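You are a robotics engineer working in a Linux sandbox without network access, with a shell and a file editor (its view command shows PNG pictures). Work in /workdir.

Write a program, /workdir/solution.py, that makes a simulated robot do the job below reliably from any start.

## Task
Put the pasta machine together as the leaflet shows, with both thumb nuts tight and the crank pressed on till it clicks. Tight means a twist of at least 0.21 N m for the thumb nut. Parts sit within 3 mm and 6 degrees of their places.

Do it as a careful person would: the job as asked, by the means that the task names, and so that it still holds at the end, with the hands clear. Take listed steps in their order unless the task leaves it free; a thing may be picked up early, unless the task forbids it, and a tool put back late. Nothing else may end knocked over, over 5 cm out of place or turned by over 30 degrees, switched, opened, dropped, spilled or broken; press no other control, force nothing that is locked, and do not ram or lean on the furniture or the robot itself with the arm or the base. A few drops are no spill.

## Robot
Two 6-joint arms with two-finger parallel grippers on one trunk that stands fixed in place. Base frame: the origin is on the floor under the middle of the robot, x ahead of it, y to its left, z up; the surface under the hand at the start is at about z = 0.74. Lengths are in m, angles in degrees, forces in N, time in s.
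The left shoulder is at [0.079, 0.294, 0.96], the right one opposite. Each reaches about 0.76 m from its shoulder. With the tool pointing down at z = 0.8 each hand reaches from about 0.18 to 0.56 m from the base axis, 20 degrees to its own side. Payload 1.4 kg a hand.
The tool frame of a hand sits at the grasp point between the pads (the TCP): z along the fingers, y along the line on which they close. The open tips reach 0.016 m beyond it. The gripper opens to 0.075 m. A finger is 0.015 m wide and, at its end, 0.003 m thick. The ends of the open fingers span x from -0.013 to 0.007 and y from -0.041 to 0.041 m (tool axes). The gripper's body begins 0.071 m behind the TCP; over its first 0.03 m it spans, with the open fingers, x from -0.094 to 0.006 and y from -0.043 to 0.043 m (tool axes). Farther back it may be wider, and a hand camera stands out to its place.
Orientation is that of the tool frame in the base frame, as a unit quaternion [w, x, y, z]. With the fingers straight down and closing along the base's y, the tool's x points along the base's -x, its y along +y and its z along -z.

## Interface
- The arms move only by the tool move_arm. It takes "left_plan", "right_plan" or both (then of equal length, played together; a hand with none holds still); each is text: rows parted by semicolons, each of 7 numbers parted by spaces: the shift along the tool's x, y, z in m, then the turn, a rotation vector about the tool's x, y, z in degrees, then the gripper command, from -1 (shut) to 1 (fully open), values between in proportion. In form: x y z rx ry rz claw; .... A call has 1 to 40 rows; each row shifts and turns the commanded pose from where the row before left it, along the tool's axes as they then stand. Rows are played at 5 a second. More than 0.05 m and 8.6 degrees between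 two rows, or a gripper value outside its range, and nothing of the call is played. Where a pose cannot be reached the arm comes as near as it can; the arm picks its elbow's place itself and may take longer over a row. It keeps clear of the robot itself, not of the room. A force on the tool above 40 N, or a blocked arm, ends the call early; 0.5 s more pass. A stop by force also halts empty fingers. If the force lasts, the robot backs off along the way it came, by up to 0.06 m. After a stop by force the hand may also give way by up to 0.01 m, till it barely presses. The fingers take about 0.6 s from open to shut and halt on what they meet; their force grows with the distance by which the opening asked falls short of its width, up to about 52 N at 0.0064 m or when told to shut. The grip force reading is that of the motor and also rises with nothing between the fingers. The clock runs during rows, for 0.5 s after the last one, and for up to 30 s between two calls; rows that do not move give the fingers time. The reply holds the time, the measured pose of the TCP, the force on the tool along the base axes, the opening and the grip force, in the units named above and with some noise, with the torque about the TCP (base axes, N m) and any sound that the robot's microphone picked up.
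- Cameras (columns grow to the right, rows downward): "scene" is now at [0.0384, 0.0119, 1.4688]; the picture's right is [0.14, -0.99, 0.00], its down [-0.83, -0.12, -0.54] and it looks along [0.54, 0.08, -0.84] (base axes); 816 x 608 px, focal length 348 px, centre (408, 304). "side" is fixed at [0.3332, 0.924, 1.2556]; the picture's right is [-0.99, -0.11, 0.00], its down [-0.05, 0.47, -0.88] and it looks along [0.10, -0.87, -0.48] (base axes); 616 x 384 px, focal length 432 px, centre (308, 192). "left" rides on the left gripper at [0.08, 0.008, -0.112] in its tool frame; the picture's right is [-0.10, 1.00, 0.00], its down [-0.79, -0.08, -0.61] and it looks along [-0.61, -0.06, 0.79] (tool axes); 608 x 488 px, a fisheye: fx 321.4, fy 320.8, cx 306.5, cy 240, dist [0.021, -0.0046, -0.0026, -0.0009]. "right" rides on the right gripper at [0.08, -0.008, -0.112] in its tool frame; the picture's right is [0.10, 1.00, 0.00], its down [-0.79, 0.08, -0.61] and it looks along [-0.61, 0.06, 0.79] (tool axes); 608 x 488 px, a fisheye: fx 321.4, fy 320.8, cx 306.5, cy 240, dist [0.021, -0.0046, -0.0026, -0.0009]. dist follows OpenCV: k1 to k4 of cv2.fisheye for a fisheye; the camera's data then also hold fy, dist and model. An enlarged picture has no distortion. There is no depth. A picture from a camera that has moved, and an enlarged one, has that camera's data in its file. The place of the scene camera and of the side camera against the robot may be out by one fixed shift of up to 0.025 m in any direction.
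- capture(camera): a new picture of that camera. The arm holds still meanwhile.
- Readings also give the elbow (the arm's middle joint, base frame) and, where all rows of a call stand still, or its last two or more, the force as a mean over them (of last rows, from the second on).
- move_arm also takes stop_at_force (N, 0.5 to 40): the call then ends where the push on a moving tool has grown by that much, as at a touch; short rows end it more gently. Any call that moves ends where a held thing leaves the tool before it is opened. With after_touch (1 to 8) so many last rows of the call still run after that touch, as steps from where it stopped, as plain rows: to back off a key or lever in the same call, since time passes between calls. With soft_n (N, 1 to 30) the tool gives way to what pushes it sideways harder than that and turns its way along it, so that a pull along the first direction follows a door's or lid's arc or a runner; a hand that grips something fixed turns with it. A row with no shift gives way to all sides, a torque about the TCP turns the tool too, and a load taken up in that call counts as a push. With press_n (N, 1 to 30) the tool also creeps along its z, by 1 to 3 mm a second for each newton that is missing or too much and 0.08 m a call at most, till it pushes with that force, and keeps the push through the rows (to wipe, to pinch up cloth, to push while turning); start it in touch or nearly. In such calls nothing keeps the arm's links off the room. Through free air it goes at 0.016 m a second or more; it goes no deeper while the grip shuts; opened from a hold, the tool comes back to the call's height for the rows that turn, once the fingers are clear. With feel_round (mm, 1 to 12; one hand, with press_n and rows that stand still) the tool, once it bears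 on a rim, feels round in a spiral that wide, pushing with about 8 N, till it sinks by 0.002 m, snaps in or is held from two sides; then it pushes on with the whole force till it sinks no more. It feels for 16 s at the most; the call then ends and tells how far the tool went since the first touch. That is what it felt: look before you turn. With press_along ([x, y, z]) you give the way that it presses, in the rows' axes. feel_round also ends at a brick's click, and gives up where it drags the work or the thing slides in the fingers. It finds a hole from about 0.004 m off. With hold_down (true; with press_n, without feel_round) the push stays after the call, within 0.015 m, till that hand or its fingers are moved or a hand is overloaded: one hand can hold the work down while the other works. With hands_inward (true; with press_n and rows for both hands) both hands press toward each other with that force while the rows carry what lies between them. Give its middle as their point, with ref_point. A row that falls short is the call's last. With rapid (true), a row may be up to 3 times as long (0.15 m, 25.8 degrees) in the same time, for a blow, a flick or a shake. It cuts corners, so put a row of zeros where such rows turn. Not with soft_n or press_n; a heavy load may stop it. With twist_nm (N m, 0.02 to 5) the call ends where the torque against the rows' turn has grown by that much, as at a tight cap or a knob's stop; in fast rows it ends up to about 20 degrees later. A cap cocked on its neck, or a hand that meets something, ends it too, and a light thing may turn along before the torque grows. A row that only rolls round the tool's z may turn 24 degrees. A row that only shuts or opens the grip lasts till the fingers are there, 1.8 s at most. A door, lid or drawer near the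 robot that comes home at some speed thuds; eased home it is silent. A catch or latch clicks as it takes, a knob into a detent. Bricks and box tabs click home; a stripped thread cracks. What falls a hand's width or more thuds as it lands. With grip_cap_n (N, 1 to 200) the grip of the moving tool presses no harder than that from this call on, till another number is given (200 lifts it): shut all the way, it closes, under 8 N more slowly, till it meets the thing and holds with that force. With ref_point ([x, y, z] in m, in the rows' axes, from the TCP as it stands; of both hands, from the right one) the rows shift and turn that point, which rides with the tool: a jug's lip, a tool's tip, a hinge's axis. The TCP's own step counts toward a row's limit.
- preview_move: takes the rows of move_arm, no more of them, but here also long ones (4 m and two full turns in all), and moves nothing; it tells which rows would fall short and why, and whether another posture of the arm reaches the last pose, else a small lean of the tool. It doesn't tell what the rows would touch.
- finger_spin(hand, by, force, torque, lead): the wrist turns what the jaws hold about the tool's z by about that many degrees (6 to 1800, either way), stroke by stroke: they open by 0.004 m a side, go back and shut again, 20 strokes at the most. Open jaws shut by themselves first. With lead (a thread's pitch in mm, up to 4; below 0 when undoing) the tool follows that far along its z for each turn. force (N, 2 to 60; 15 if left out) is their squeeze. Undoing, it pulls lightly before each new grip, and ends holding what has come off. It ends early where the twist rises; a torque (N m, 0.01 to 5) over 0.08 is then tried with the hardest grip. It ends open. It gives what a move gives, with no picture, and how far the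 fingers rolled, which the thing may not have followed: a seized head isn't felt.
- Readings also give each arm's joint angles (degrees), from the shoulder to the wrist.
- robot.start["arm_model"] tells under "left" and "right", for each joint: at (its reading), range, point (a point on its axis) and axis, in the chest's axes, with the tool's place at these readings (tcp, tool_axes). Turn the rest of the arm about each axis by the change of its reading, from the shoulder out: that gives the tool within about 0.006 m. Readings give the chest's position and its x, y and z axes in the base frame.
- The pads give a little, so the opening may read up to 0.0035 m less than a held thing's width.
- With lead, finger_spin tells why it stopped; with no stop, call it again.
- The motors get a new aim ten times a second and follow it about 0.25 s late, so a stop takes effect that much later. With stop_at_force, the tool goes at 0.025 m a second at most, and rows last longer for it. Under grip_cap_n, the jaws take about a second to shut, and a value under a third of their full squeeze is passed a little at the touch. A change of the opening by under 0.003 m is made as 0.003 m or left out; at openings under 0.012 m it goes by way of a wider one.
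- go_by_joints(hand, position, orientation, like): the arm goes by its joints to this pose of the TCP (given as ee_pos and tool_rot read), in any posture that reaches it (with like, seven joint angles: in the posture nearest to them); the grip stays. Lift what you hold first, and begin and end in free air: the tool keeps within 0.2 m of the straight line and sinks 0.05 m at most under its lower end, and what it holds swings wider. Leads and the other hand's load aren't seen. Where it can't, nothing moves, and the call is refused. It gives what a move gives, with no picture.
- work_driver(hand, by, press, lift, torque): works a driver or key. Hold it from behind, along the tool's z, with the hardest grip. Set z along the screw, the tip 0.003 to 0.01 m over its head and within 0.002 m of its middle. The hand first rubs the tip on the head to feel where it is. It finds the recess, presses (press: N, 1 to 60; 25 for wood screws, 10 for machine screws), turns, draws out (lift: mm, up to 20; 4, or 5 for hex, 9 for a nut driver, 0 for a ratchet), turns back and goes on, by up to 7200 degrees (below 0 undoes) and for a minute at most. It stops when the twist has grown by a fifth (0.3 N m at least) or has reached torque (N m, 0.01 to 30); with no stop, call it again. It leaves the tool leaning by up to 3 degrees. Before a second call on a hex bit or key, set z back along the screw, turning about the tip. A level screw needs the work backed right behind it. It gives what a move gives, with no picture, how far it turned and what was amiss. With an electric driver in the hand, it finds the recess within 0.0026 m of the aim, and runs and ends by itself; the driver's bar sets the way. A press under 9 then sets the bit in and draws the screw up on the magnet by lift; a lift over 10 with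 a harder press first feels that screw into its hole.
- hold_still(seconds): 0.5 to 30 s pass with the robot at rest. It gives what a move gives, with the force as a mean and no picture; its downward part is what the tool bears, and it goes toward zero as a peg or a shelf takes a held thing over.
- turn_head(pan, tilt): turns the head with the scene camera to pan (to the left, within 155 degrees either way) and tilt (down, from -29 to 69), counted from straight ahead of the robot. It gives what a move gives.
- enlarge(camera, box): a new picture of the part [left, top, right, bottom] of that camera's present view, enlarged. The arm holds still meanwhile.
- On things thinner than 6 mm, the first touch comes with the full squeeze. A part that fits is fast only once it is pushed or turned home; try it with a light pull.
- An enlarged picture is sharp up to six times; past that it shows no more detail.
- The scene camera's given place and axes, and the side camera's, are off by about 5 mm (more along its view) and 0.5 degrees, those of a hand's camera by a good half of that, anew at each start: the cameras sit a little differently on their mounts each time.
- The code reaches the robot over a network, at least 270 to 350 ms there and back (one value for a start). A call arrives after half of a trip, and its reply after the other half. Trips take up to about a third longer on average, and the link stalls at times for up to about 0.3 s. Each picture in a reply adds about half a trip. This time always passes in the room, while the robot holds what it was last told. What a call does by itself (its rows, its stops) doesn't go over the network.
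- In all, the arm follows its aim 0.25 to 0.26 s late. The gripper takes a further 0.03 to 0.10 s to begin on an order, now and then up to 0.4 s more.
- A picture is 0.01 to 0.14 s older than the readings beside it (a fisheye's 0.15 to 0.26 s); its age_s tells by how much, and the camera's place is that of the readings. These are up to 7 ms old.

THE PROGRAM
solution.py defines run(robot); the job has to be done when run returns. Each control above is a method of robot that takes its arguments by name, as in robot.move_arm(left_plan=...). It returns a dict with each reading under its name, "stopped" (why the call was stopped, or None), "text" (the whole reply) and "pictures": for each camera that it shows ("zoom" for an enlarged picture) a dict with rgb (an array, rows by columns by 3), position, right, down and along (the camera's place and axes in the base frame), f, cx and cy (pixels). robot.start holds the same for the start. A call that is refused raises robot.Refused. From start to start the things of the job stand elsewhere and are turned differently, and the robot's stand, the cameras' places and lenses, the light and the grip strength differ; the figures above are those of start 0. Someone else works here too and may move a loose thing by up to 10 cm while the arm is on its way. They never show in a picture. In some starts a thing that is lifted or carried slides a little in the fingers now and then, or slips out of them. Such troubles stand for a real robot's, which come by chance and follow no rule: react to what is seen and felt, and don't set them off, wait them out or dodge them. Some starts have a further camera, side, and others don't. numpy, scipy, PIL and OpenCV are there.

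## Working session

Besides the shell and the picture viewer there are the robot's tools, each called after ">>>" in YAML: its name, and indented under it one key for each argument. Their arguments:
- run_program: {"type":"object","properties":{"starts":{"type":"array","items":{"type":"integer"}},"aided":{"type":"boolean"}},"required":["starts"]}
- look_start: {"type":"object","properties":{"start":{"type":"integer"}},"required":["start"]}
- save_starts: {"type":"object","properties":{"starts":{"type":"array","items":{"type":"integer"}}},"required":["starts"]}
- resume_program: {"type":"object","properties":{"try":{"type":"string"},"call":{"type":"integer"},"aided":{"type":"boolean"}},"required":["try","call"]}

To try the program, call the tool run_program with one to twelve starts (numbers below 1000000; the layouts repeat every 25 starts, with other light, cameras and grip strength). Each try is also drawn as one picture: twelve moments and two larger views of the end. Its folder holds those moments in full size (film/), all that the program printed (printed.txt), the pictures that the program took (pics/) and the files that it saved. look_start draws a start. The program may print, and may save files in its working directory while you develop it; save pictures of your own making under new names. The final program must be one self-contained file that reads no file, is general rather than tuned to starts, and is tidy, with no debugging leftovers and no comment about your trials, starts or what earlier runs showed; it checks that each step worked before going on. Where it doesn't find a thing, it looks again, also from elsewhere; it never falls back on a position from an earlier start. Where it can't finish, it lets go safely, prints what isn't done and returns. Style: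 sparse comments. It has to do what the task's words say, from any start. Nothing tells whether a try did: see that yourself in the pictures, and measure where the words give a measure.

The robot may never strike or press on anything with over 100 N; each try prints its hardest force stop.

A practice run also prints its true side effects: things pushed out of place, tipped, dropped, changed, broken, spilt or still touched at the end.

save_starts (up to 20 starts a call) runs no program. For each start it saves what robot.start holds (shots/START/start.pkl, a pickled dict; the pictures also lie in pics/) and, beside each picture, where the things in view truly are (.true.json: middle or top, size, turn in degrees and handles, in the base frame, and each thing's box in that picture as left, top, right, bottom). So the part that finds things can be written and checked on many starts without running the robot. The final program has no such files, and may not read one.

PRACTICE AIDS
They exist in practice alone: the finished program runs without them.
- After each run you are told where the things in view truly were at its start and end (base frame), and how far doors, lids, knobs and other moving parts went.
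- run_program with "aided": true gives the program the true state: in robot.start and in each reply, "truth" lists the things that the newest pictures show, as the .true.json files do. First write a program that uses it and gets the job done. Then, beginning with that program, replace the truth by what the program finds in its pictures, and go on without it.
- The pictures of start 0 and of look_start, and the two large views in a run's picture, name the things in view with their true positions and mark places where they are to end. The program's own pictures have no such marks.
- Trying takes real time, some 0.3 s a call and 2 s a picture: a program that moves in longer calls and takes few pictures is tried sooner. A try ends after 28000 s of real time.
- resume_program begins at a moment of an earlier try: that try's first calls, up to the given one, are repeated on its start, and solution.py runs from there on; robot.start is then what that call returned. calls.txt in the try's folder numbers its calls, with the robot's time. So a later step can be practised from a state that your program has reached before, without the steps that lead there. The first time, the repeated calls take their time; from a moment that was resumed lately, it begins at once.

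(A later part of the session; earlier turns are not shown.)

```bash
cd /workdir; cat src/70_moves.py src/75_hands.py
```

```text
# ---------------------------------------------------------------- getting about

Load = namedtuple("Load", "part pose width tool_before part_before")


class Mover:
    """Both arms in the scene: free ways, parking, and calibration on the frame."""

    def __init__(self, robot):
        self.link, self.scene = Link(robot), Scene()
        self.arms = [Arm(self.link, "left"), Arm(self.link, "right")]
        self.pan = robot.start["head pan, tilt"][0]

    def rooms(self, arm, path, points):
        """How far the hand and its load keep from things along a path."""
        tools = arm.tool_at(path)
        points = points[np.all(np.abs(points - tools[:, :3, 3].mean(0)) < np.ptp(tools[:, :3, 3], axis=0) + 0.25, axis=1)]
        room = clearance(tools, arm.opening, arm.opening, points)
        lowest = extremes(tools, arm.opening)[..., 2].min(1)
        if arm.load:
            shape, poses = arm.load.part.kind.shape, tools @ arm.load.pose
            for i, M in enumerate(poses):
                near = points[np.linalg.norm(points - apply(M, shape.middle), axis=1) < shape.size / 2 + 0.03]
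                room[i] = min(room[i], shape.distance(apply(inv(M), near)).min(initial=1))
                lowest[i] = min(lowest[i], apply(M, shape.skin(10 * MM))[:, 2].min())
        return np.minimum(room, lowest - MAT_Z)

    def way(self, arm, goal, others=()):
        """A path by joints, raised at either end as far as it takes to pass over things."""
        start, held = arm.q, [arm.load.part] if arm.load else []
        points = np.vstack([self.scene.points(arm.base, *held, near=0, far=1.2), gather(others, arm.base, 0, 1.2)])
        ends = self.rooms(arm, np.array([start, goal]), points)
        places = arm.tool_at(np.array([start, goal]))[:, :3, 3]
        wanted, best = 0.022 if arm.calibrated else 0.028, (-np.inf, None)
        for rises in sorted(itertools.product((0, 4, 9, 15, 23, 33), repeat=2), key=lambda r: sum(r) + max(r) / 9):
            knots = [start, *(np.clip(q + rise * np.array([0, -1, 0, 1, 0, 0]), arm.low + 3, arm.high - 3) if rise else q
                              for q, rise in zip((start, goal), rises)), goal]
            path = np.vstack([np.linspace(a, b, int(np.abs((b - a) * [3, 3, 2, 1.2, 1, 1]).max() / 6) + 2)[1:]
                              for a, b in zip(knots, knots[1:])])
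            offs = np.linalg.norm(arm.tool_at(path)[:, None, :3, 3] - places, axis=2)
            spare = (self.rooms(arm, path, points) - np.minimum(wanted, (ends - 2 * MM + 0.15 * offs).min(1))).min()
            if spare > best[0]:
                best = (spare, [knots[i] for i in (1, 2, 3) if i == 3 or rises[i - 1]])
            if spare > 0:
                break
        if best[0] < -0.012:
            raise Trouble(f"no free way for the {arm.name} arm")
        return best[1]

    def travel(self, arm, goal, within=6 * MM):
        for other in self.arms:
            if other is not arm:
                self.park(other)
        arm.run(self.way(arm, goal), within)

    def park(self, arm, bearing=95, fold=(0, 12, 76)):
        goal = np.clip([self.pan + (bearing if arm.name == "left" else -bearing), *fold, 0, 0], arm.low + 6, arm.high - 6)
        if np.abs(goal - arm.q).max() > 8:
            arm.run(self.way(arm, goal), 0.03)

    def overview(self, take):
        """A picture from the head, and the arms in it; an arm that hides the mats is moved and painted out."""
        for arm in self.arms:
            self.park(arm)
        picture, shown = take(), []
        view = View(picture)
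        centre = np.mean(self.scene.mats, 0)[:3, 3] if self.scene.mats else view.on_plane(view.centre, MAT_Z)[0]
        grid = np.stack(np.meshgrid(np.linspace(-0.17, 0.17, 12), np.linspace(-0.46, 0.46, 30), [0]), -1).reshape(-1, 3)
        eye = view.pose[:3, 3]
        rays = unit(centre + apply(turn(Z, self.pan), grid) - eye)
        for arm in self.arms:
            if np.mean(trace(arm.bodies(), eye, rays)[3] >= 0) < 0.08:
                shown += arm.bodies()
                continue
            hidden = covered(view, arm.bodies()) > 0
            self.park(arm, -60, (27, -25, 72))
            second = take()["rgb"]
            hidden &= covered(view, arm.bodies()) == 0
            gain = np.median(((picture["rgb"][::8, ::8] + 1.0) / (second[::8, ::8] + 1.0)).reshape(-1, 3), 0)
            picture = {**picture, "rgb": np.where(hidden[..., None], np.uint8(np.clip(second * gain, 0, 255)), picture["rgb"])}
        return picture, shown

    def survey(self):
        if self.scene.frame is None:
            self.find_bench()
        corners = np.c_[np.tile(self.scene.region, (2, 1)), np.repeat([TABLE_Z, TABLE_Z + 0.1], 4)]
        picture, arms = self.overview(lambda: stitch(self.link, corners))
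        self.scene.read(View(picture, self.scene.white), arms)

    def locate_frame(self):
        scene = self.scene
        for arm in self.arms:
            self.park(arm)
        view = View(self.link.picture("scene"), scene.white).placed(scene.eye)
        pixels = view.pixels(padded(FRAME, scene.frame, 0.06))
        box = np.clip([*pixels.min(0), *pixels.max(0)], 0, np.tile(view.image.shape[1::-1], 2))
        view = View(self.link.picture("scene", box), scene.white).placed(scene.eye)
        scene.sight_frame(view)
        show("located", view, [(FRAME, scene.frame)], [], scene.frame[:2, 3] / MM, heading(scene.frame[:3, 0]))  #dev

    def find_bench(self):
        first, tilt = self.link.reading["head pan, tilt"]
        for pan in (0, 0, -20, 20, -45, 45):
            if pan:
                self.link.call("turn_head", pan=first + pan, tilt=tilt)
            self.pan, self.scene = first + pan, Scene()
            if self.scene.find_bench(self.overview(lambda: self.link.picture("scene"))[0]):
                self.pan = heading(self.scene.bench[:3, 0])
                return
        raise Trouble("the frame and the mats were not found")

    def views(self, arm, middle, count):
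        """Postures, as unlike each other as may be, from which the hand's camera sees a point."""
        random, n = np.random.default_rng(len(self.scene.failures)), 6000
        toward = unit(np.c_[random.uniform(-1.3, 1.3, (n, 2)), -np.ones(n)])
        distances = random.uniform(0.23, 0.42, n)
        right = unit(np.cross(random.normal(size=(n, 3)), toward))
        cameras = np.tile(np.eye(4), (n, 1, 1))
        cameras[:, :3] = np.stack([right, np.cross(toward, right), toward, middle - toward * distances[:, None]], -1)
        tools = cameras @ spin(0, random.uniform(-28, -12, n)) @ spin(1, random.uniform(-15, 15, n)) @ inv(arm.mount)
        q, margins = arm.solve(tools)
        good = (margins > 12) & (extremes(tools, FULL_GAP)[..., 2].min(1) > TABLE_Z + 0.21) & (lean_of(tools) < 60)
        good &= trace(self.scene.bodies() if count == 1 else [], middle, -toward)[3] < 0
        good[good] = clearance(tools[good], FULL_GAP, FULL_GAP, gather(self.scene.fixtures, middle, 0, 0.6)) > 0.025
        q, chosen = q[good], []
        near = np.exp(-8 * distances[good])
        for _ in range(count if len(q) >= count else 0):
            apart = [np.linalg.norm((q - other) * [2, 1.5, 1.5, 1, 1.3, 0.6], axis=1) for other in chosen]
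            chosen.append(q[np.argmax(near * (np.min(apart, 0) if apart else 1 / (9 + lean_of(tools[good]))))])
        return chosen[:1] + sorted(chosen[1:], key=lambda q: q[5])

    def hunt(self, kind):
        """Looks for a part with the hands' cameras, first where the head's view is blocked."""
        scene, eye, spots = self.scene, self.scene.eye[:3, 3], []
        corner, across, along = scene.region[0], scene.region[1] - scene.region[0], scene.region[3] - scene.region[0]
        for u, v in itertools.product(*(np.linspace(0.07, norm(side) - 0.07, int(norm(side) / 0.17) + 1) for side in (across, along))):
            spot = np.r_[corner + u * unit(across) + v * unit(along), MAT_Z + 0.01]
            ring = np.c_[circle(spot, 0.06), np.full(24, spot[2])]
            hidden = np.mean(trace(scene.bodies(), eye, unit(ring - eye))[3] >= 0)
            spots.append((norm(spot[:2] - scene.region.mean(0)) / 2 - hidden - (scene.floor(spot) > TABLE_Z) / 2, spot))
        scene.phantoms = []
        for _, spot in sorted(spots, key=lambda entry: entry[0]):
            arms = sorted(self.arms, key=lambda arm: norm(arm.base - spot))
            for arm, q in itertools.islice(((arm, q) for arm in arms for q in self.views(arm, spot, 1)), 1):
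                arm.claw = 1.0
                self.travel(arm, q, 0.02)
                view, hand = arm.look(spot + 0.12 * CUBE * (1, 1, 0.2))
                found = scene.collect(view, kind, 1, circle(spot, 0.14), [hand], 0.33)
                show("hunt", view, [part.body for part in found], [hand], kind.name, spot, [part.merit for part in found])  #dev
                if found:
                    return
        raise Trouble(f"no {kind.name} was found")

    def sight(self, arm, view, hand, reach):
        """The frame's pose as a picture from the hand shows it."""
        scene = self.scene
        others = [hand, *(part.body for part in scene.parts if norm(part.middle - scene.frame[:3, 3]) < 0.3)]
        spread = np.repeat([reach / MM, reach / MM / 5], 3)
        found = refine(view, FRAME, scene.frame, spread, others, reach, max(reach / 9, 1.5 * MM))
        return fit(view, FRAME, found.pose, spread, others, MM, anchor=scene.frame) if reach > 0.012 else found

    def calibrate(self, arm):
        scene, sights, arm.errors = self.scene, [], np.zeros(15)
        for q in self.views(arm, apply(scene.frame, FRAME.middle), 8):
            self.travel(arm, q, 0.02)
            self.link.call("hold_still", seconds=0.5)
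            if not sights:
                self.balance(arm)
            view, hand = arm.look(apply(scene.frame, FRAME.corners))
            found = self.sight(arm, view, hand, 0.045 if len(sights) < 4 else 0.015)
            show("cal", view, [(FRAME, found.pose)], [hand], found.support, gap(found.pose, scene.frame))  #dev
            if found.support > 0.4:
                sights.append((arm.q, inv(view.pose) @ found.pose))
                misses = arm.calibrate(sights, FRAME, scene.frame)
        arm.calibrated = len(sights) >= 5 and np.median(np.linalg.norm(misses, axis=1)) < 4
        note("calibrated", arm.name, len(sights), arm.errors[:3] / MM, arm.errors[3:9], arm.errors[9:] / MM, sights and np.linalg.norm(misses, axis=1))  #dev
        if not arm.calibrated:
            scene.failures.append(arm.pose)
            raise Trouble(f"the {arm.name} hand's camera does not agree with the head's")

    def balance(self, arm):
        """Takes the colour of the mats as the hand's camera shows it."""
        view, hand = arm.look()
        grid = np.stack(np.meshgrid(np.linspace(-0.14, 0.14, 24), np.linspace(-0.1, 0.1, 18), [9 * MM]), -1).reshape(-1, 3)
        points, eye = np.vstack([apply(M, grid) for M in self.scene.mats]), view.pose[:3, 3]
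        seen = view.shows(view.pixels(points)) & (trace([hand, *self.scene.bodies()], eye, unit(points - eye))[3] < 0)
        arm.white = np.median(view.colours(view.pixels(points[seen])), 0) if seen.sum() > 60 else self.scene.white
        note("white", arm.white, self.scene.white, seen.sum())  #dev
# ---------------------------------------------------------------- taking, laying down, and sliding the frame

def merit_of(view, shape, found, others):
    return found.support * (0.2 + 0.8 * agreement(view, shape, found.pose, others))


def padded(shape, M, margin):
    return apply(M, shape.corners + margin * np.sign(shape.corners - shape.middle))


class Handler(Mover):
    def backed(self, arm, T, direction, distance):
        """A tool pose moved along a direction, as far as the arm reaches up to a distance."""
        poses = np.array([shift(direction * d) @ T for d in np.linspace(distance, 0, 7)])
        return poses[np.argmax(arm.solve(poses)[1] > 2)]

    def neighbours(self, part, radius=0.16):
        return [(shape, M) for shape, M in self.scene.bodies(part)
                if shape.bound.distance(apply(inv(M), [part.middle]))[0] < radius]

    def spot(self, arm, part):
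        """Looks at a loose part from the hand, corrects its pose, and tells whether it was there."""
        kind, shape, scene = part.kind, part.kind.shape, self.scene
        view, hand = arm.look(padded(shape, part.pose, 0.012))
        others = [hand, *self.neighbours(part)]
        found = refine(view, shape, part.pose, (12, 12, 2, 6, 6, 8), others, 0.018, enough=0.55)
        merit, M = merit_of(view, shape, found, others), found.pose
        if merit < 0.6:
            rival, N = identify(view, kind, view.pixels(apply(M, shape.middle))[0], scene.floor, others)
            merit, M = (rival, N) if rival > merit + 0.05 else (merit, M)
        show("spot", view, [(shape, M)], others, kind.name, merit, found.support, (apply(M, shape.middle) - part.middle) / MM, gap(kind.nearest(M, part.pose), part.pose)[1])  #dev
        if merit < 0.22:
            return False
        part.pose, part.merit = scene.settled(kind, kind.nearest(M, part.pose), view.pose[:3, 3]), merit
        return True

    def take(self, arm, part, grip, T):
        """Looks at a part, takes it by the grip of this number near the tool pose T, and lifts it."""
        width = GRIPS[part.kind.name].widths[grip]
        arm.claw = 1.0
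        self.travel(arm, arm.joints(self.backed(arm, T, -T[:3, 2], STAND_OFF)), 4 * MM)
        if not self.spot(arm, part):
            self.scene.phantoms.append((part.kind, part.middle))
            raise Trouble(f"the {part.kind.name} is not where it was seen")
        options = takings(self.scene, [arm], part)
        apart = np.linalg.norm((options.tools - T)[:, :3, :3], axis=(1, 2))
        costs = np.where((options.index == grip) & (apart < 0.6), options.rated[0] + 4 * apart, np.inf)
        if not np.isfinite(costs.min(initial=np.inf)) or gap(options.tools[costs.argmin()], T)[0] > 0.02:
            raise Trouble(f"the {part.kind.name} lies otherwise than planned for")
        T, like = options.tools[costs.argmin()], options.parts[costs.argmin()]
        openings = np.minimum(width + TAKE_GAP + np.arange(0, 15, 2) * MM, FULL_GAP)
        tools, skin = np.array([T] * len(openings)), apply(part.pose, part.kind.shape.skin(2 * MM))
        rooms = [clearance(tools, openings, openings, points) for points in (skin, self.scene.points(part.middle, part))]
        arm.set_opening(openings[np.argmax(np.minimum(np.min(rooms, 0), 6 * MM))])
        arm.go(T @ shift(-0.022 * Z), 1.5 * MM)
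        arm.go(T, 1.2 * MM, 0.008)
        note("at grip", untwist(inv(T) @ arm.pose)[:3] / MM, arm.sag)  #dev
        arm.grip(0)
        note("gripped", arm.opening / MM, width / MM, untwist(inv(T) @ arm.pose)[:3] / MM)  #dev
        if not -5 * MM < arm.opening - width < 2.5 * MM:
            self.let_go(arm, width + TAKE_GAP)
            raise Trouble(f"the {part.kind.name} was not gripped")
        part.pose = like
        held = inv(arm.pose) @ like
        planned = inv(GRIPS[part.kind.name].tools[grip])
        arm.load = Load(part, self.squared(held, planned), arm.opening, arm.pose, like)
        arm.go(self.backed(arm, arm.pose, Z, LIFT), 4 * MM, 0.012)
        note("lifted", arm.opening / MM, arm.sag, arm.value("ft_force"))  #dev
        self.check_load(arm)

    @staticmethod
    def squared(held, planned):
        """A part's pose in the hand, once the fingers have turned and centred it."""
        M = swing(held[:3, :3] @ planned[1, :3], Y) @ held
        return shift(-apply(M, inv(planned)[:3, 3])[1] * Y) @ M

    def check_load(self, arm):
        part = arm.load.part
        if arm.opening < arm.load.width - 3.5 * MM:
            arm.load = None
            self.scene.parts.remove(part)
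            raise Trouble(f"the {part.kind.name} has slipped out of the hand")
        part.pose = arm.pose @ arm.load.pose

    def study_load(self, arm, view=None, bodies=()):
        """Measures how the part sits in the hand."""
        self.check_load(arm)
        part, held = arm.load[:2]
        shape = part.kind.shape
        view = view or arm.look(padded(shape, arm.pose @ held, 5 * MM))[0]
        view = view.placed(inv(arm.pose) @ view.pose)
        others = [(hand_shape(arm.opening), UPRIGHT), *((other, inv(arm.pose) @ M) for other, M in bodies)]
        found = refine(view, shape, held, (3, 1, 3, 2, 6, 2), others, 6 * MM, MM, enough=0.55)
        show("held", view, [(shape, found.pose)], others, part.kind.name, found.support, (apply(found.pose, shape.middle) - apply(held, shape.middle)) / MM, np.degrees(logm(part.kind.nearest(found.pose, held) @ inv(held))))  #dev
        if found.support > 0.25:
            arm.load = arm.load._replace(pose=part.kind.nearest(found.pose, held))
        self.check_load(arm)
        return found

    def let_go(self, arm, opening, back=0.045):
        """Eases the arm, opens the hand and draws it back."""
        if arm.load:
            arm.load.part.pose = arm.pose @ arm.load.pose
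        arm.load = None
        arm.grip(opening)
        T = arm.pose
        arm.go(self.backed(arm, T, -T[:3, 2], back), 8 * MM, 0.012)

    def lay(self, arm, M):
        """Lays the held part down at the pose M."""
        part = arm.load.part
        T = M @ inv(arm.load.pose)
        self.travel(arm, arm.joints(self.backed(arm, T, Z, LIFT)))
        self.study_load(arm)
        T = M @ inv(arm.load.pose)
        arm.go(shift(5 * MM * Z) @ T, 1.5 * MM, 0.012)
        arm.touch(T, -Z, 4 * MM)
        note("laid", untwist(inv(T) @ arm.pose)[:3] / MM, (arm.pose - T)[:3, 3] / MM)  #dev
        self.let_go(arm, arm.load.width + TAKE_GAP, STAND_OFF)
        part.pose = M

    def put_back(self, arm):
        """Lays the held part down where it was taken from."""
        self.check_load(arm)
        load = arm.load
        M, skin = load.tool_before @ load.pose, load.part.kind.shape.skin()
        self.lay(arm, shift(Z * (apply(load.part_before, skin)[:, 2].min() - apply(M, skin)[:, 2].min())) @ M)

    def check_frame(self, arm, reach=0.02):
        """Corrects the frame's pose by a picture from the hand."""
        view, hand = arm.look(padded(FRAME, self.scene.frame, 0))
        found = self.sight(arm, view, hand, reach)
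        show("frame", view, [(FRAME, found.pose)], [hand], found.support, gap(found.pose, self.scene.frame))  #dev
        if found.support < 0.3:
            raise Trouble("the frame is not where it was")
        self.scene.set_frame(found.pose)

    def pull(self, arm, hold, poses):
        """Grips a side plate and slides the frame through some poses."""
        scene = self.scene
        arm.claw = 1.0
        T = scene.frame @ hold
        self.travel(arm, arm.joints(self.backed(arm, T, Z, 0.085)))
        self.check_frame(arm)
        T = scene.frame @ hold
        arm.set_opening(0.034)
        arm.go(shift(0.04 * Z) @ T, 3 * MM)
        arm.go(T, 2 * MM)
        arm.grip(0)
        try:
            if not 7 * MM < arm.opening < 15 * MM:
                raise Trouble("the frame was not gripped")
            self.drag(arm, poses, np.array([-np.sign(hold[0, 3]) * FRAME.hi[0], 0, 0]))
        finally:
            arm.follow([arm.q] * 2)
            arm.grip(0.034)
            arm.go(self.backed(arm, arm.pose, Z, 0.07), 8 * MM)
        self.locate_frame()

    def drag(self, arm, poses, heel):
        """Takes most of the weight off the gripped side, so that the frame slides on its far edge, the heel."""
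        scene, held = self.scene, inv(arm.pose) @ self.scene.frame
        poses = [blend(poses[max(i - 1, 0)], poses[i + 1], 0.5) for i in range(1, len(poses) - 1)] + [poses[-1]]
        lift, pull, done = 11.0, 5.0, 0
        for _ in range(2 * len(poses) + 6):
            chunk, before = np.array(poses[done:done + 3]), scene.frame
            moves = np.diff([apply(M, heel) for M in (before, *chunk)], axis=0)
            forces = [[(lift * Z, np.zeros(3)), (pull * move / max(norm(move), 0.01), apply(held, heel))] for move in moves]
            stopped = arm.follow(arm.joints(chunk @ inv(held)), forces)
            yaw = turn(Z, heading(arm.pose[:3, 1]) - heading(inv(held)[:3, 1]))
            scene.set_frame(shift(arm.pose[:3, 3]) @ yaw @ shift(-inv(held)[:3, 3]))
            rise = arm.pose[2, 3] - TABLE_Z - inv(held)[2, 3]
            lag = (apply(chunk[-1], heel) - apply(scene.frame, heel)) @ unit(moves[-1])
            distance, degrees = gap(scene.frame, chunk[-1])
            note("pulled", done, len(poses), distance / MM, degrees, rise / MM, lag / MM, lift, pull, arm.opening / MM, arm.value("ft_force"), stopped)  #dev
            if stopped or distance > 0.07:
                break
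            lift = np.clip(lift + np.clip((3 * MM - rise) * 300, -2, 1), 5, 14)
            pull = np.clip(pull + 100 * lag, 2, 9)
            if done + 3 >= len(poses) and distance < 0.012 and degrees < 5:
                return
            done = min(done + (3 if distance < 0.025 and degrees < 15 else 2 if distance < 0.04 else 0), len(poses) - 1)
        if gap(scene.frame, poses[-1])[0] > 0.02:
            raise Trouble("the frame sticks")
```

```bash
cd /workdir; cat src/80_fit.py src/90_job.py; cat dev/harness.py
```

```text
# ---------------------------------------------------------------- putting a part into its seat

def landmarks(arm, machine, F, place, others):
    """Points round a place in the machine, and the nearest of its edges that the hand's camera sees."""
    lens = arm.lens.placed(arm.camera_at(arm.q))
    points = outline(lens, machine, F, [(hand_shape(arm.opening), arm.pose), *others], step=8).points
    nearest = np.argsort(np.linalg.norm(points - place, axis=1))[:70]
    return apply(F, np.vstack([place + 0.025 * CUBE, points[nearest]]))


class Approach:
    """A held part on its way into a seat, with the frame as this hand's camera places it."""

    def __init__(self, job, arm, seat, option):
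        self.job, self.arm, self.seat, self.frame = job, arm, seat, job.scene.frame
        self.tool, self.like = seat.options.tools[option], seat.options.parts[option]

    @property
    def place(self):
        return self.seat.kind.nearest(self.like, self.tool @ self.arm.load.pose)

    def aim(self, distance, aside=np.zeros(3), yaw=0):
        """The tool pose that holds the part at a distance from its seat."""
        turned = turn(self.seat.way, yaw, self.like[:3, 3])
        return self.frame @ shift(self.seat.way * distance + aside) @ turned @ self.place @ inv(self.arm.load.pose)

    def offset(self):
        """How far the part is from its seat along the way in, and how far to the side."""
        away = (inv(self.frame) @ self.arm.pose @ self.arm.load.pose)[:3, 3] - self.like[:3, 3]
        return away @ self.seat.way, away - (away @ self.seat.way) * self.seat.way

    def look(self, first=False):
        """Measures anew where the machine stands and how the part sits in the hand."""
        arm, part = self.arm, self.arm.load.part
        machine, others = self.job.scene.machine(self.frame)
        around = landmarks(arm, machine, self.frame, self.seat.back(self.seat.entry)[:3, 3], [part.body, *others])
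        view, hand = arm.look(np.vstack([around, padded(part.kind.shape, arm.pose @ arm.load.pose, 5 * MM)]))
        self.job.study_load(arm, view, [(machine, self.frame), *others])
        doubt = 1 + lean_of(arm.pose) / 20
        spread = np.r_[8, 8, doubt, [0.3 * doubt] * 2, 1.5] if first else doubt * np.array([0.5, 0.5, 0.3, 0.1, 0.1, 0.3])
        reach = 0.015 if first else 3 * MM
        found = refine(view, machine, self.frame, spread, [hand, part.body, *others], reach, 1.2 * MM, 0.3 * first)
        seat = self.seat.pose[:3, 3]  #dev
        show("aim", view, [(machine, found.pose), part.body], [hand, *others], found.support, (apply(found.pose, seat) - apply(self.frame, seat)) / MM, np.degrees(logm(found.pose @ inv(self.frame))))  #dev
        if found.support > 0.25:
            self.frame = found.pose
        elif first:
            raise Trouble("the frame is not where it was")

    def advance(self, *legs, step=0.004):
        poses, path = [self.arm.pose, *(self.aim(*leg) for leg in legs)], []
        for start, end in zip(poses, poses[1:]):
            path += list(self.arm.straight(end, step, start))
        stopped = self.arm.follow(path)
        self.job.check_load(self.arm)
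        if stopped:
            raise Trouble(f"the {self.arm.name} arm was stopped: {stopped}")
        return self.offset()

    def spiral(self, turn_number):
        across = np.cross(self.seat.way, Y)
        return 0.55 * MM * np.sqrt(turn_number) * (across * np.cos(2.4 * turn_number) + Y * np.sin(2.4 * turn_number))

    def feed(self, pecks=20):
        """Pushes the part in gently; where it is caught, lifts it and tries a little to the side."""
        level, stroke, misses, lag, stop = self.seat.entry + MM, 8 * MM, 0, np.zeros(3), self.seat.stop
        for _ in range(pecks + 8):
            aside, yaw = self.spiral(misses), 0.25 * np.sqrt(misses) * np.sin(1.7 * misses)
            goal, lifts = max(level - stroke, -5 * MM), [(level + 5 * MM, aside + lag, yaw)] * (stroke < 0.01)
            reached, landed = self.advance(*lifts, (goal, aside + lag, yaw))
            note("peck", misses, level / MM, goal / MM, "->", reached / MM, aside / MM, landed / MM, np.degrees(logm(inv(self.frame) @ self.arm.pose @ self.arm.load.pose @ inv(self.place))))  #dev
            if reached < 1.2 * stop + 2.2 * MM:
                self.look()
                reached = self.offset()[0]
                note("home?", reached / MM, self.offset()[1] / MM)  #dev
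                if reached < 1.2 * stop + 2.8 * MM:
                    return
            if reached < goal + 3.5 * MM:
                level, stroke = reached, 0.018
                continue
            level, stroke, misses = reached, 7 * MM, misses + 1
            lag = lag + 0.4 * np.clip(aside - landed, -1.5 * MM, 1.5 * MM)
            if misses % 4 == 0:
                self.look()
                level = self.offset()[0]
        raise Trouble(f"the {self.seat.label} does not go in")

    def thread(self):
        """Sets a nut on its stud and turns it a little, until a light pull no longer lifts it."""
        above = self.seat.entry + 4 * MM
        start, end = max(((12, -12), (24, 0), (0, -24), (4, -4)), key=lambda yaws: min(3, *self.arm.solve(
            np.array([self.aim(above, yaw=yaw) for yaw in yaws]))[1]))
        for misses in range(12):
            aside = 1.5 * self.spiral(misses)
            down = self.advance((above, aside, start), (MM, aside, start), (MM, aside, end), step=0.003)[0]
            up = self.advance((down + 9 * MM, aside, end))[0]
            note("thread", misses, down / MM, up / MM, self.offset()[1] / MM)  #dev
            if up < down + 3.5 * MM and down < self.seat.entry - 2 * MM:
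                return
            if misses % 3 == 2:
                self.look()
        raise Trouble(f"the {self.seat.label} does not take")


class Fitter(Handler):
    def mount(self, arm, seat, option):
        """Brings the held part before its seat, lines it up by the hand's camera and pushes it home."""
        approach, part = Approach(self, arm, seat, option), arm.load.part
        self.travel(arm, arm.joints(self.backed(arm, approach.aim(seat.entry + 0.014), Z, 0.025)), 3 * MM)
        approach.look(True)
        self.scene.set_frame(approach.frame)
        arm.go(approach.aim(seat.entry + 0.014), 1.5 * MM)
        arm.go(approach.aim(seat.entry + 6 * MM), MM, 0.004, 2)
        note("hover", approach.offset()[0] / MM, approach.offset()[1] / MM, arm.sag)  #dev
        approach.look()
        mark(self, "hover", approach=approach)  #dev
        clicks = self.link.clicks
        try:
            approach.thread() if seat.kind.name == "nut" else approach.feed()
        except Trouble:
            if arm.load:
                approach.advance((seat.entry + 0.014, approach.offset()[1]))
            raise
        place, opening = approach.place, arm.load.width + FREE_GAP + MM
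        arm.load = None
        arm.follow([arm.q])
        if seat.kind.name == "crank":
            place, opening = seat.pose, 0.04
        part.seat, seat.part = place, part
        seat.fast = not seat.stop or (seat.kind.name == "crank" and self.link.clicks > clicks)
        self.scene.set_frame(approach.frame)
        self.let_go(arm, opening)
        self.inspect(arm, seat, seat.stop)

    def inspect(self, arm, seat, expected=0.0):
        """The frame's pose, and a fitted part's pose in it, as the hand's camera shows them, and the support for that."""
        part, shape, F = seat.part, seat.kind.shape, self.scene.frame
        machine, others = self.scene.machine(F, part)
        place, play = shift(seat.way * expected) @ part.seat, 1 + (seat.kind.name == "crank")
        around = landmarks(arm, machine, F, seat.pose[:3, 3], [(shape, F @ place), *others])
        view, hand = arm.look(np.vstack([around, padded(shape, F @ place, 5 * MM)]))
        G = refine(view, machine, F, (3, 3, play ** 2 / 2, 0.2, 0.2, 1), [hand, (shape, F @ place), *others], 5 * MM * play, 1.2 * MM).pose
        others = [hand, (machine, G), *self.scene.machine(G, part)[1]]
        found = refine(view, shape, G @ place, play * np.r_[[1.5] * 2, 2.5, [3] * 3], others, 6 * MM * play, MM, 0.4)
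        M = seat.kind.nearest(inv(G) @ found.pose, part.seat)
        show("seated", view, [(shape, found.pose), (machine, G)], [hand, *others[2:]], seat.label, found.support, (M - part.seat)[:3, 3] / MM, np.degrees(logm(M @ inv(part.seat))))  #dev
        return G, M, found.support

    def stroke_for(self, seat):
        """The arm, and the tool poses in the frame, for the longest stroke that turns a nut clockwise."""
        scene, best = self.scene, (0, None, None)
        points = scene.points(apply(scene.frame, seat.pose[:3, 3]), seat.part)
        for G, width, _ in grips_at((0, 0, 11.5), Y, 27, np.arange(-45, 46, 7.5), {10: 0}):
            G = shift(max(3.5 * MM - extremes(G[None], width)[0, :8, 2].min(), 0) * Z) @ G
            tools = seat.pose @ spin(2, np.arange(0, -360, -7.5)) @ G
            free = clearance(scene.frame @ tools, width, width + 0.016, points) > 2 * MM
            for arm in self.arms:
                ok = np.tile(free & (arm.solve(scene.frame @ tools)[1] > 4), 2)
                for good, run in itertools.groupby(range(len(ok)), ok.__getitem__):
                    run = np.array(list(run)) % len(tools)
                    worth = good * min(len(run), 27) * (1 - lean_of(G) / 90) / (1 + norm(arm.pose[:3, 3] - seat.part.middle))
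                    if worth > best[0] and len(run) > 2:
                        best = (worth, arm, tools[run[max(len(run) - 27, 0) // 2:][:27]])
        if best[1] is None:
            raise Trouble(f"no hand can turn the {seat.label}")
        return best[1:]

    def tighten(self, seat):
        """Runs a nut down stroke by stroke, until the wrist's give shows about 0.45 N m or the fingers slip."""
        arm, tools = self.stroke_for(seat)
        wide, middle = 0.043, len(tools) // 2
        note("stroke", arm.name, len(tools) * 7.5, lean_of(tools[0]))  #dev
        arm.set_opening(wide)
        self.travel(arm, arm.joints(self.backed(arm, self.scene.frame @ tools[middle], Z, 0.04)), 3 * MM)
        G, M, support = self.inspect(arm, seat, 3 * MM)
        centre = np.clip((M - seat.pose)[:3, 3], -MM, MM) * (X + Y) * (support > 0.35)
        path = arm.joints(G @ shift(centre) @ tools)
        arm.go(arm.tool_at(path[middle]), step=0.012)
        at, turned, strained, torque, peak = middle, 0, 0, 0.0, 0.0
        while turned < 2900 and strained < 150 and peak < 0.45:
            arm.run(path[at::-1], 1.5 * MM, 2)
            arm.grip(0)
            if not 0.022 < arm.opening < 0.030:
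                self.let_go(arm, wide)
                raise Trouble(f"the {seat.label} was not gripped")
            at = 0
            while at < len(path) - 1 and strained < 150 and peak < 0.45:
                steps = path[at + 1:at + (3 if torque > 0.15 else 6)]
                arm.follow(steps)
                at, turned, torque = at + len(steps), turned + 7.5 * len(steps), arm.twist() / -tools[0, 2, 2]
                note("turn", turned, torque, arm.opening / MM, arm.value("ft_torque")[2], (arm.pose - arm.tool_at(path[at]))[:3, 3] / MM)  #dev
                if turned > 900 or torque > 0.3:
                    peak, strained = max(peak, torque), strained + 7.5 * len(steps) * bool(strained or torque > 0.22)
            arm.grip(wide)
        self.let_go(arm, wide)
        _, M, support = self.inspect(arm, seat)
        note("tightened", turned, strained, peak)  #dev
        if peak < 0.3 or (support > 0.35 and (M - seat.pose)[2, 3] > 3.8 * MM):
            raise Trouble(f"the {seat.label} is not tight")
        seat.fast = True

    def poke(self, pokes, arm, others=()):
        """The cost of the arm's best way to push, and its tool pose in the frame."""
        scene, F = self.scene, self.scene.frame
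        tools, costs = F @ pokes.tools, pokes.costs(arm, F[None])[0]
        around = gather([*scene.fixtures, *(part.body for part in scene.loose()), *others], F[:3, 3], 0, 0.6, scene.cloth)
        few = np.argsort(costs + scene.shunned(tools))[:min(np.isfinite(costs).sum(), 60)]
        for rank, i in enumerate(few):
            bodies = arm.bodies(arm.solve(tools[i])[0])[1:]
            room = min(shape.distance(apply(inv(M), around)).min() for shape, M in bodies)
            if room > (0.04 if others else 0.012):
                return costs[i] + rank / 20, pokes.tools[i]
        return np.inf, None

    def brace(self, arm, other):
        """Holds the machine down with the shut fingers, if they can get at it beside the other arm."""
        tool = self.poke(BRACES, arm, other.bodies())[1]
        if tool is None:
            return False
        T = self.scene.frame @ tool
        arm.set_opening(0)
        arm.run(self.way(arm, arm.joints(self.backed(arm, T, Z, 0.03)), other.bodies()), 2 * MM)
        arm.touch(T, -Z, 6 * MM)
        q = arm.q
        for share in (0.5, 1):
            stopped = arm.bear(q, share * BRACES.force)
            note("brace", arm.name, share, stopped, (arm.pose - T)[:3, 3] / MM, arm.value("ft_force"))  #dev
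        return True

    def ease(self, arm, away):
        arm.follow(np.linspace(arm.command - arm.sag, arm.q, 5)[1:])
        arm.go(self.backed(arm, arm.pose, away, 0.035), 8 * MM, 0.012)

    def press(self, seat):
        """Pushes the crank on with the finger tips, ever harder, until it clicks."""
        scene, clicks = self.scene, self.link.clicks
        ways = [self.poke(PRESSES, arm) for arm in self.arms]
        side = int(np.argmin([cost for cost, _ in ways]))
        arm, other, tool = self.arms[side], self.arms[1 - side], ways[side][1]
        if tool is None:
            raise Trouble("no hand can press the crank on")
        scene.failures.append(scene.frame @ tool)
        arm.claw = 1.0
        self.travel(arm, arm.joints(self.backed(arm, scene.frame @ tool, scene.frame[:3, 0], 0.045)), 3 * MM)
        G, M, support = self.inspect(arm, seat, seat.stop)
        out, braced = G[:3, 0], False
        T = shift(out * seat.stop) @ G @ tool
        arm.grip(0)
        arm.go(shift(0.012 * out) @ T, 1.5 * MM, 0.012)
        arm.touch(T, -out, 6 * MM)
        try:
            braced, q = self.brace(other, arm), arm.q
            for force in range(6, 46, 3):
                stopped = arm.bear(q, -force * out)
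                moved = (arm.pose - T)[:3, 3] @ G[:3, :3]
                note("press", force, stopped, moved / MM, self.link.clicks, arm.value("ft_force") @ G[:3, :3], (arm.command - arm.read))  #dev
                if self.link.clicks > clicks or stopped or norm(moved[1:]) > 9 * MM or moved[0] < -0.025:
                    break
        finally:
            self.ease(arm, out)
            if braced:
                self.ease(other, Z)
        arm.grip(FULL_GAP)
        _, M, support = self.inspect(arm, seat)
        if self.link.clicks == clicks and not (support > 0.35 and (M - seat.pose)[0, 3] < 2.5 * MM):
            raise Trouble("the crank has not clicked")
        seat.fast = True
# ---------------------------------------------------------------- the job

class Job(Fitter):
    def __init__(self, robot):
        super().__init__(robot)
        self.steps, self.surveyed, self.placed = rated_steps(), False, False

    def open_seats(self):
        return [[seat for seat in step if not seat.fast] for step in self.steps if not all(seat.fast for seat in step)]

    def empty_seats(self):
        return [seat for step in self.steps for seat in step if seat.part is None]

    def place_frame(self):
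        """Slides the frame to where the hands can best reach the seats that are still empty."""
        for _ in range(6):
            slides = Slides(self.scene, self.arms)
            leg = next(slides.legs(slides.best(self.empty_seats())), None)
            if leg is None:
                break
            self.pull(*leg)
            mark(self, "pulled")  #dev
        self.placed = True

    def goal(self, seat, part):
        """The ways to hold a part before its seat, with regard to what stands round the frame."""
        scene = self.scene
        options = seat.options.moved(scene.frame @ shift(seat.way * seat.entry))
        around = [*scene.fixtures, *(other.body for other in scene.loose() if other is not part)]
        points = gather(around, apply(scene.frame, seat.pose[:3, 3]), 0, 0.27, scene.cloth)
        options.costs = options.costs + room_costs(clearance(options.tools, options.widths, options.widths, points), 8 * MM)
        options.costs += scene.shunned(options.tools)
        return options.rate(self.arms, 0.02 * Z)

    def carry(self, part, start, leg, seat=None, goal=None):
        arm, tool = self.arms[leg.hold[0]], start.tools[start.best(leg.hold)]
        try:
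            self.take(arm, part, leg.hold[1], tool)
            mark(self, "taken")  #dev
            onward = leg.depot or goal
            option = onward.best(leg.hold)
            tool = onward.tools[option]
            self.lay(arm, onward.parts[option]) if leg.depot else self.mount(arm, seat, option)
        except Trouble:
            self.scene.failures.append(tool)
            raise
        mark(self, "laid" if leg.depot else seat.label)  #dev

    def advance(self, seats):
        """Takes a part for one of these seats, and fits it or lays it down on its way there."""
        scene, plans = self.scene, []
        for part in scene.loose():
            goals = [(seat, self.goal(seat, part)) for seat in seats if seat.kind is part.kind]
            start = takings(scene, self.arms, part) if goals else None
            plans += [((start.holds + goal.holds).min(), part, start, seat, goal) for seat, goal in goals]
        plans.sort(key=lambda plan: plan[0])
        for _, part, start, seat, goal in plans:
            if np.isfinite(start.holds.min() + goal.holds.min()):
                leg = first_leg(scene, self.arms, part, start.holds, goal.holds)
                note("plan", seat.label, part.middle, leg.cost, leg.hold, leg.depot is not None)  #dev
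                if np.isfinite(leg.cost):
                    return self.carry(part, start, leg, seat, goal)
        for _, part, start, seat, goal in plans:
            if not np.isfinite(start.holds.min()) and self.clear_round(part):
                return
        unseen = [seat.kind for seat in seats if not scene.loose(seat.kind)]
        if unseen:
            return self.hunt(unseen[0])
        self.placed = False
        raise Trouble(f"no way to fit the {seats[0].label}")

    def clear_round(self, part):
        """Lays another part aside that keeps the hands from this one."""
        scene = self.scene
        for other in sorted(scene.loose(), key=lambda other: norm(other.middle - part.middle))[1:5]:
            without = copy.copy(scene)
            without.parts = [p for p in scene.parts if p is not other]
            if np.isfinite(takings(without, self.arms, part).holds.min()):
                start = takings(scene, self.arms, other)
                goal = np.min([self.goal(seat, other).holds for seat in self.empty_seats() if seat.kind is other.kind], 0)
                leg = leg_aside(scene, self.arms, other, start.holds, goal, [part.middle])
                note("aside", other.kind.name, leg.cost, leg.hold)  #dev
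                if np.isfinite(leg.cost):
                    self.carry(other, start, leg)
                    return True
        return False

    def proceed(self):
        """Does the next thing that the state of the job asks for."""
        seats = self.open_seats()[0]
        slack = [seat for seat in seats if seat.part]
        for arm in self.arms:
            if arm.load:
                return self.put_back(arm)
        if not self.surveyed:
            self.survey()
            self.surveyed = True
        for arm in self.arms:
            if not arm.calibrated:
                self.calibrate(arm)
                mark(self, "calibrated")  #dev
        if not self.placed:
            self.place_frame()
        elif not slack:
            self.advance(seats)
        elif slack[0].kind.name == "nut":
            self.tighten(slack[0])
            mark(self, "tightened")  #dev
        else:
            self.press(slack[0])

    def assemble(self):
        setbacks, left = 0, None
        while self.open_seats() and setbacks < 12:
            try:
                self.proceed()
            except Trouble as trouble:
                print(f"Setback: {trouble}.")
                note("SETBACK", trouble)  #dev
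                setbacks, self.surveyed = setbacks + 1, False
            if left != sum(map(len, self.open_seats())):
                setbacks, left = 0, sum(map(len, self.open_seats()))

    def retire(self):
        """Lays down what is held and takes the hands away."""
        for arm in self.arms:
            for action in [self.put_back] * bool(arm.load) + [self.park]:
                try:
                    action(arm)
                except Trouble as trouble:
                    print(f"Setback: {trouble}.")


def run(robot):
    job = Job(robot)
    job.assemble()
    job.retire()
    undone = [seat.label for seat in itertools.chain(*job.open_seats())]
    print("Not done: " + ", ".join(undone) + "." if undone else "The pasta machine is assembled.")
import os; os.environ.setdefault('OPENBLAS_NUM_THREADS','1'); os.environ.setdefault('OMP_NUM_THREADS','1')
import lib, traceback, resource
from lib import *
cv2.setNumThreads(1)
S=dict(n=0,t=0,k=0); T0=time.time()
def fmt(x):
    if isinstance(x,(float,np.floating)): return f'{x:.4g}' if abs(x)<.1 else f'{x:.2f}'
    if isinstance(x,np.ndarray): return '['+' '.join(f'{v:.2f}' if isinstance(v,(float,np.floating)) else str(v) for v in x.ravel())+']'
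    if isinstance(x,(tuple,list)): return '('+' '.join(map(fmt,x))+')'
    return str(x)
def note(*a): LOG.write(f"{S['n']} "+' '.join(map(fmt,a))+'\n'); LOG.flush()
def show(name,view,items,others=(),*a):
    note('SEE',name,*a); k=min(1.5,800/max(view.image.shape))
    cv2.imwrite(f"see/{S['n']:04d}_{name}.jpg",draw(view,items,k,others,.75)[...,::-1])
    pickle.dump(dict(pose=view.pose,white=view.white,items=items,others=list(others),pic=S.get('pic')),open(f"see/{S['n']:04d}_{name}.pkl",'wb'))
def show_survey(sc,v):
    note('SURVEY',sc.frame[:2,3]*1e3,heading(sc.frame[:3,0]),*[f'{p.kind.name[:4]}{p.merit:.2f}' for p in sc.loose()])
    im=draw(v,[p.body for p in sc.parts]+[(FRAME,sc.frame)],.75,sc.fixtures,.75); cv2.imwrite(f"see/{S['n']:04d}_survey.jpg",im[...,::-1])
def mark(job,label='',**k):
    note('MARK',label,f"t={S['t']:.0f} real={time.time()-T0:.0f} cpu={time.process_time():.0f}"); pickle.dump((job,k),open(f"ck/{S['n']}.pkl",'wb'))
def track(a):
    with open('track.pkl','ab') as f: pickle.dump(dict(n=S['n'],t=S['t'],name=a.name,cmd=a.command.copy(),read=a.read.copy(),q=a.q,pose=a.pose,sag=a.sag.copy(),w=np.r_[a.value('ft_force'),a.value('ft_torque')],gap=a.opening,grip=float(a.value('finger_force'))),f)
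lib.track=track
lib.note,lib.show,lib.show_survey,lib.mark=note,show,show_survey,mark
class Counting:
    def __init__(s,rb): s.rb=rb; s.start=rb.start; s.Refused=rb.Refused
    def __getattr__(s,name):
        f=getattr(s.rb,name)
        def g(**k):
            S['n']+=1
            try: r=f(**k)
            except s.rb.Refused as e: note('REFUSED',name,e); raise
            S['t']=r.get('time',S['t']); S['r']=r
            if r.get('pictures') and name in('capture','enlarge'):
                p=dict(list(r['pictures'].values())[0]); p['rgb']=cv2.imencode('.png',p['rgb'],[cv2.IMWRITE_PNG_COMPRESSION,1])[1]; pickle.dump(p,open(f"raw/{S['n']}.pkl",'wb')); S['pic']=S['n']
            RAW.write(f"{S['n']} {name} { {a:(b if not isinstance(b,str) else b.count(';')+1) for a,b in k.items()} } | "+' '.join(f'{a}={r[a]}' for a in r if a not in KNOWN and r[a] is not None)+'\n'); RAW.flush()
            return r
        return g
KNOWN={'text','pictures','arm_model','truth','chest position','chest axes','head pan, tilt'}|{f'{h}_{k}' for h in('left','right') for k in('ee_pos','tool_rot','ft_force','ft_torque','finger_gap','finger_force','joint angles','elbow')}
def run(robot,main,resume):
    global LOG,RAW
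    for d in('see','ck','raw'): os.makedirs(d,exist_ok=True)
    LOG=open('log.txt','w'); RAW=open('raw.txt','w'); rb=Counting(robot); copyreg.pickle(Counting,lambda c:(int,(0,))); extra={}
    if resume:
        S['n']=int(resume[1]); job,extra=load(f'/workdir/runs/{resume[0]}/ck/{resume[1]}.pkl'); job.link.robot=rb; job.__class__=getattr(lib,'Job',lib.Handler)
    else: job=getattr(lib,'Job',lib.Handler)(rb)
    g=dict(vars(lib)); g.update(extra); g['S']=S; exec(main,g)
    try: g['main'](job)
    except Exception: note(traceback.format_exc()); print(traceback.format_exc()[-700:])
    (note if os.path.exists(f"ck/{S['n']}.pkl") else mark)(*(() if os.path.exists(f"ck/{S['n']}.pkl") else (job,)),'end'); note('mem',resource.getrusage(resource.RUSAGE_SELF).ru_maxrss//1024)
```

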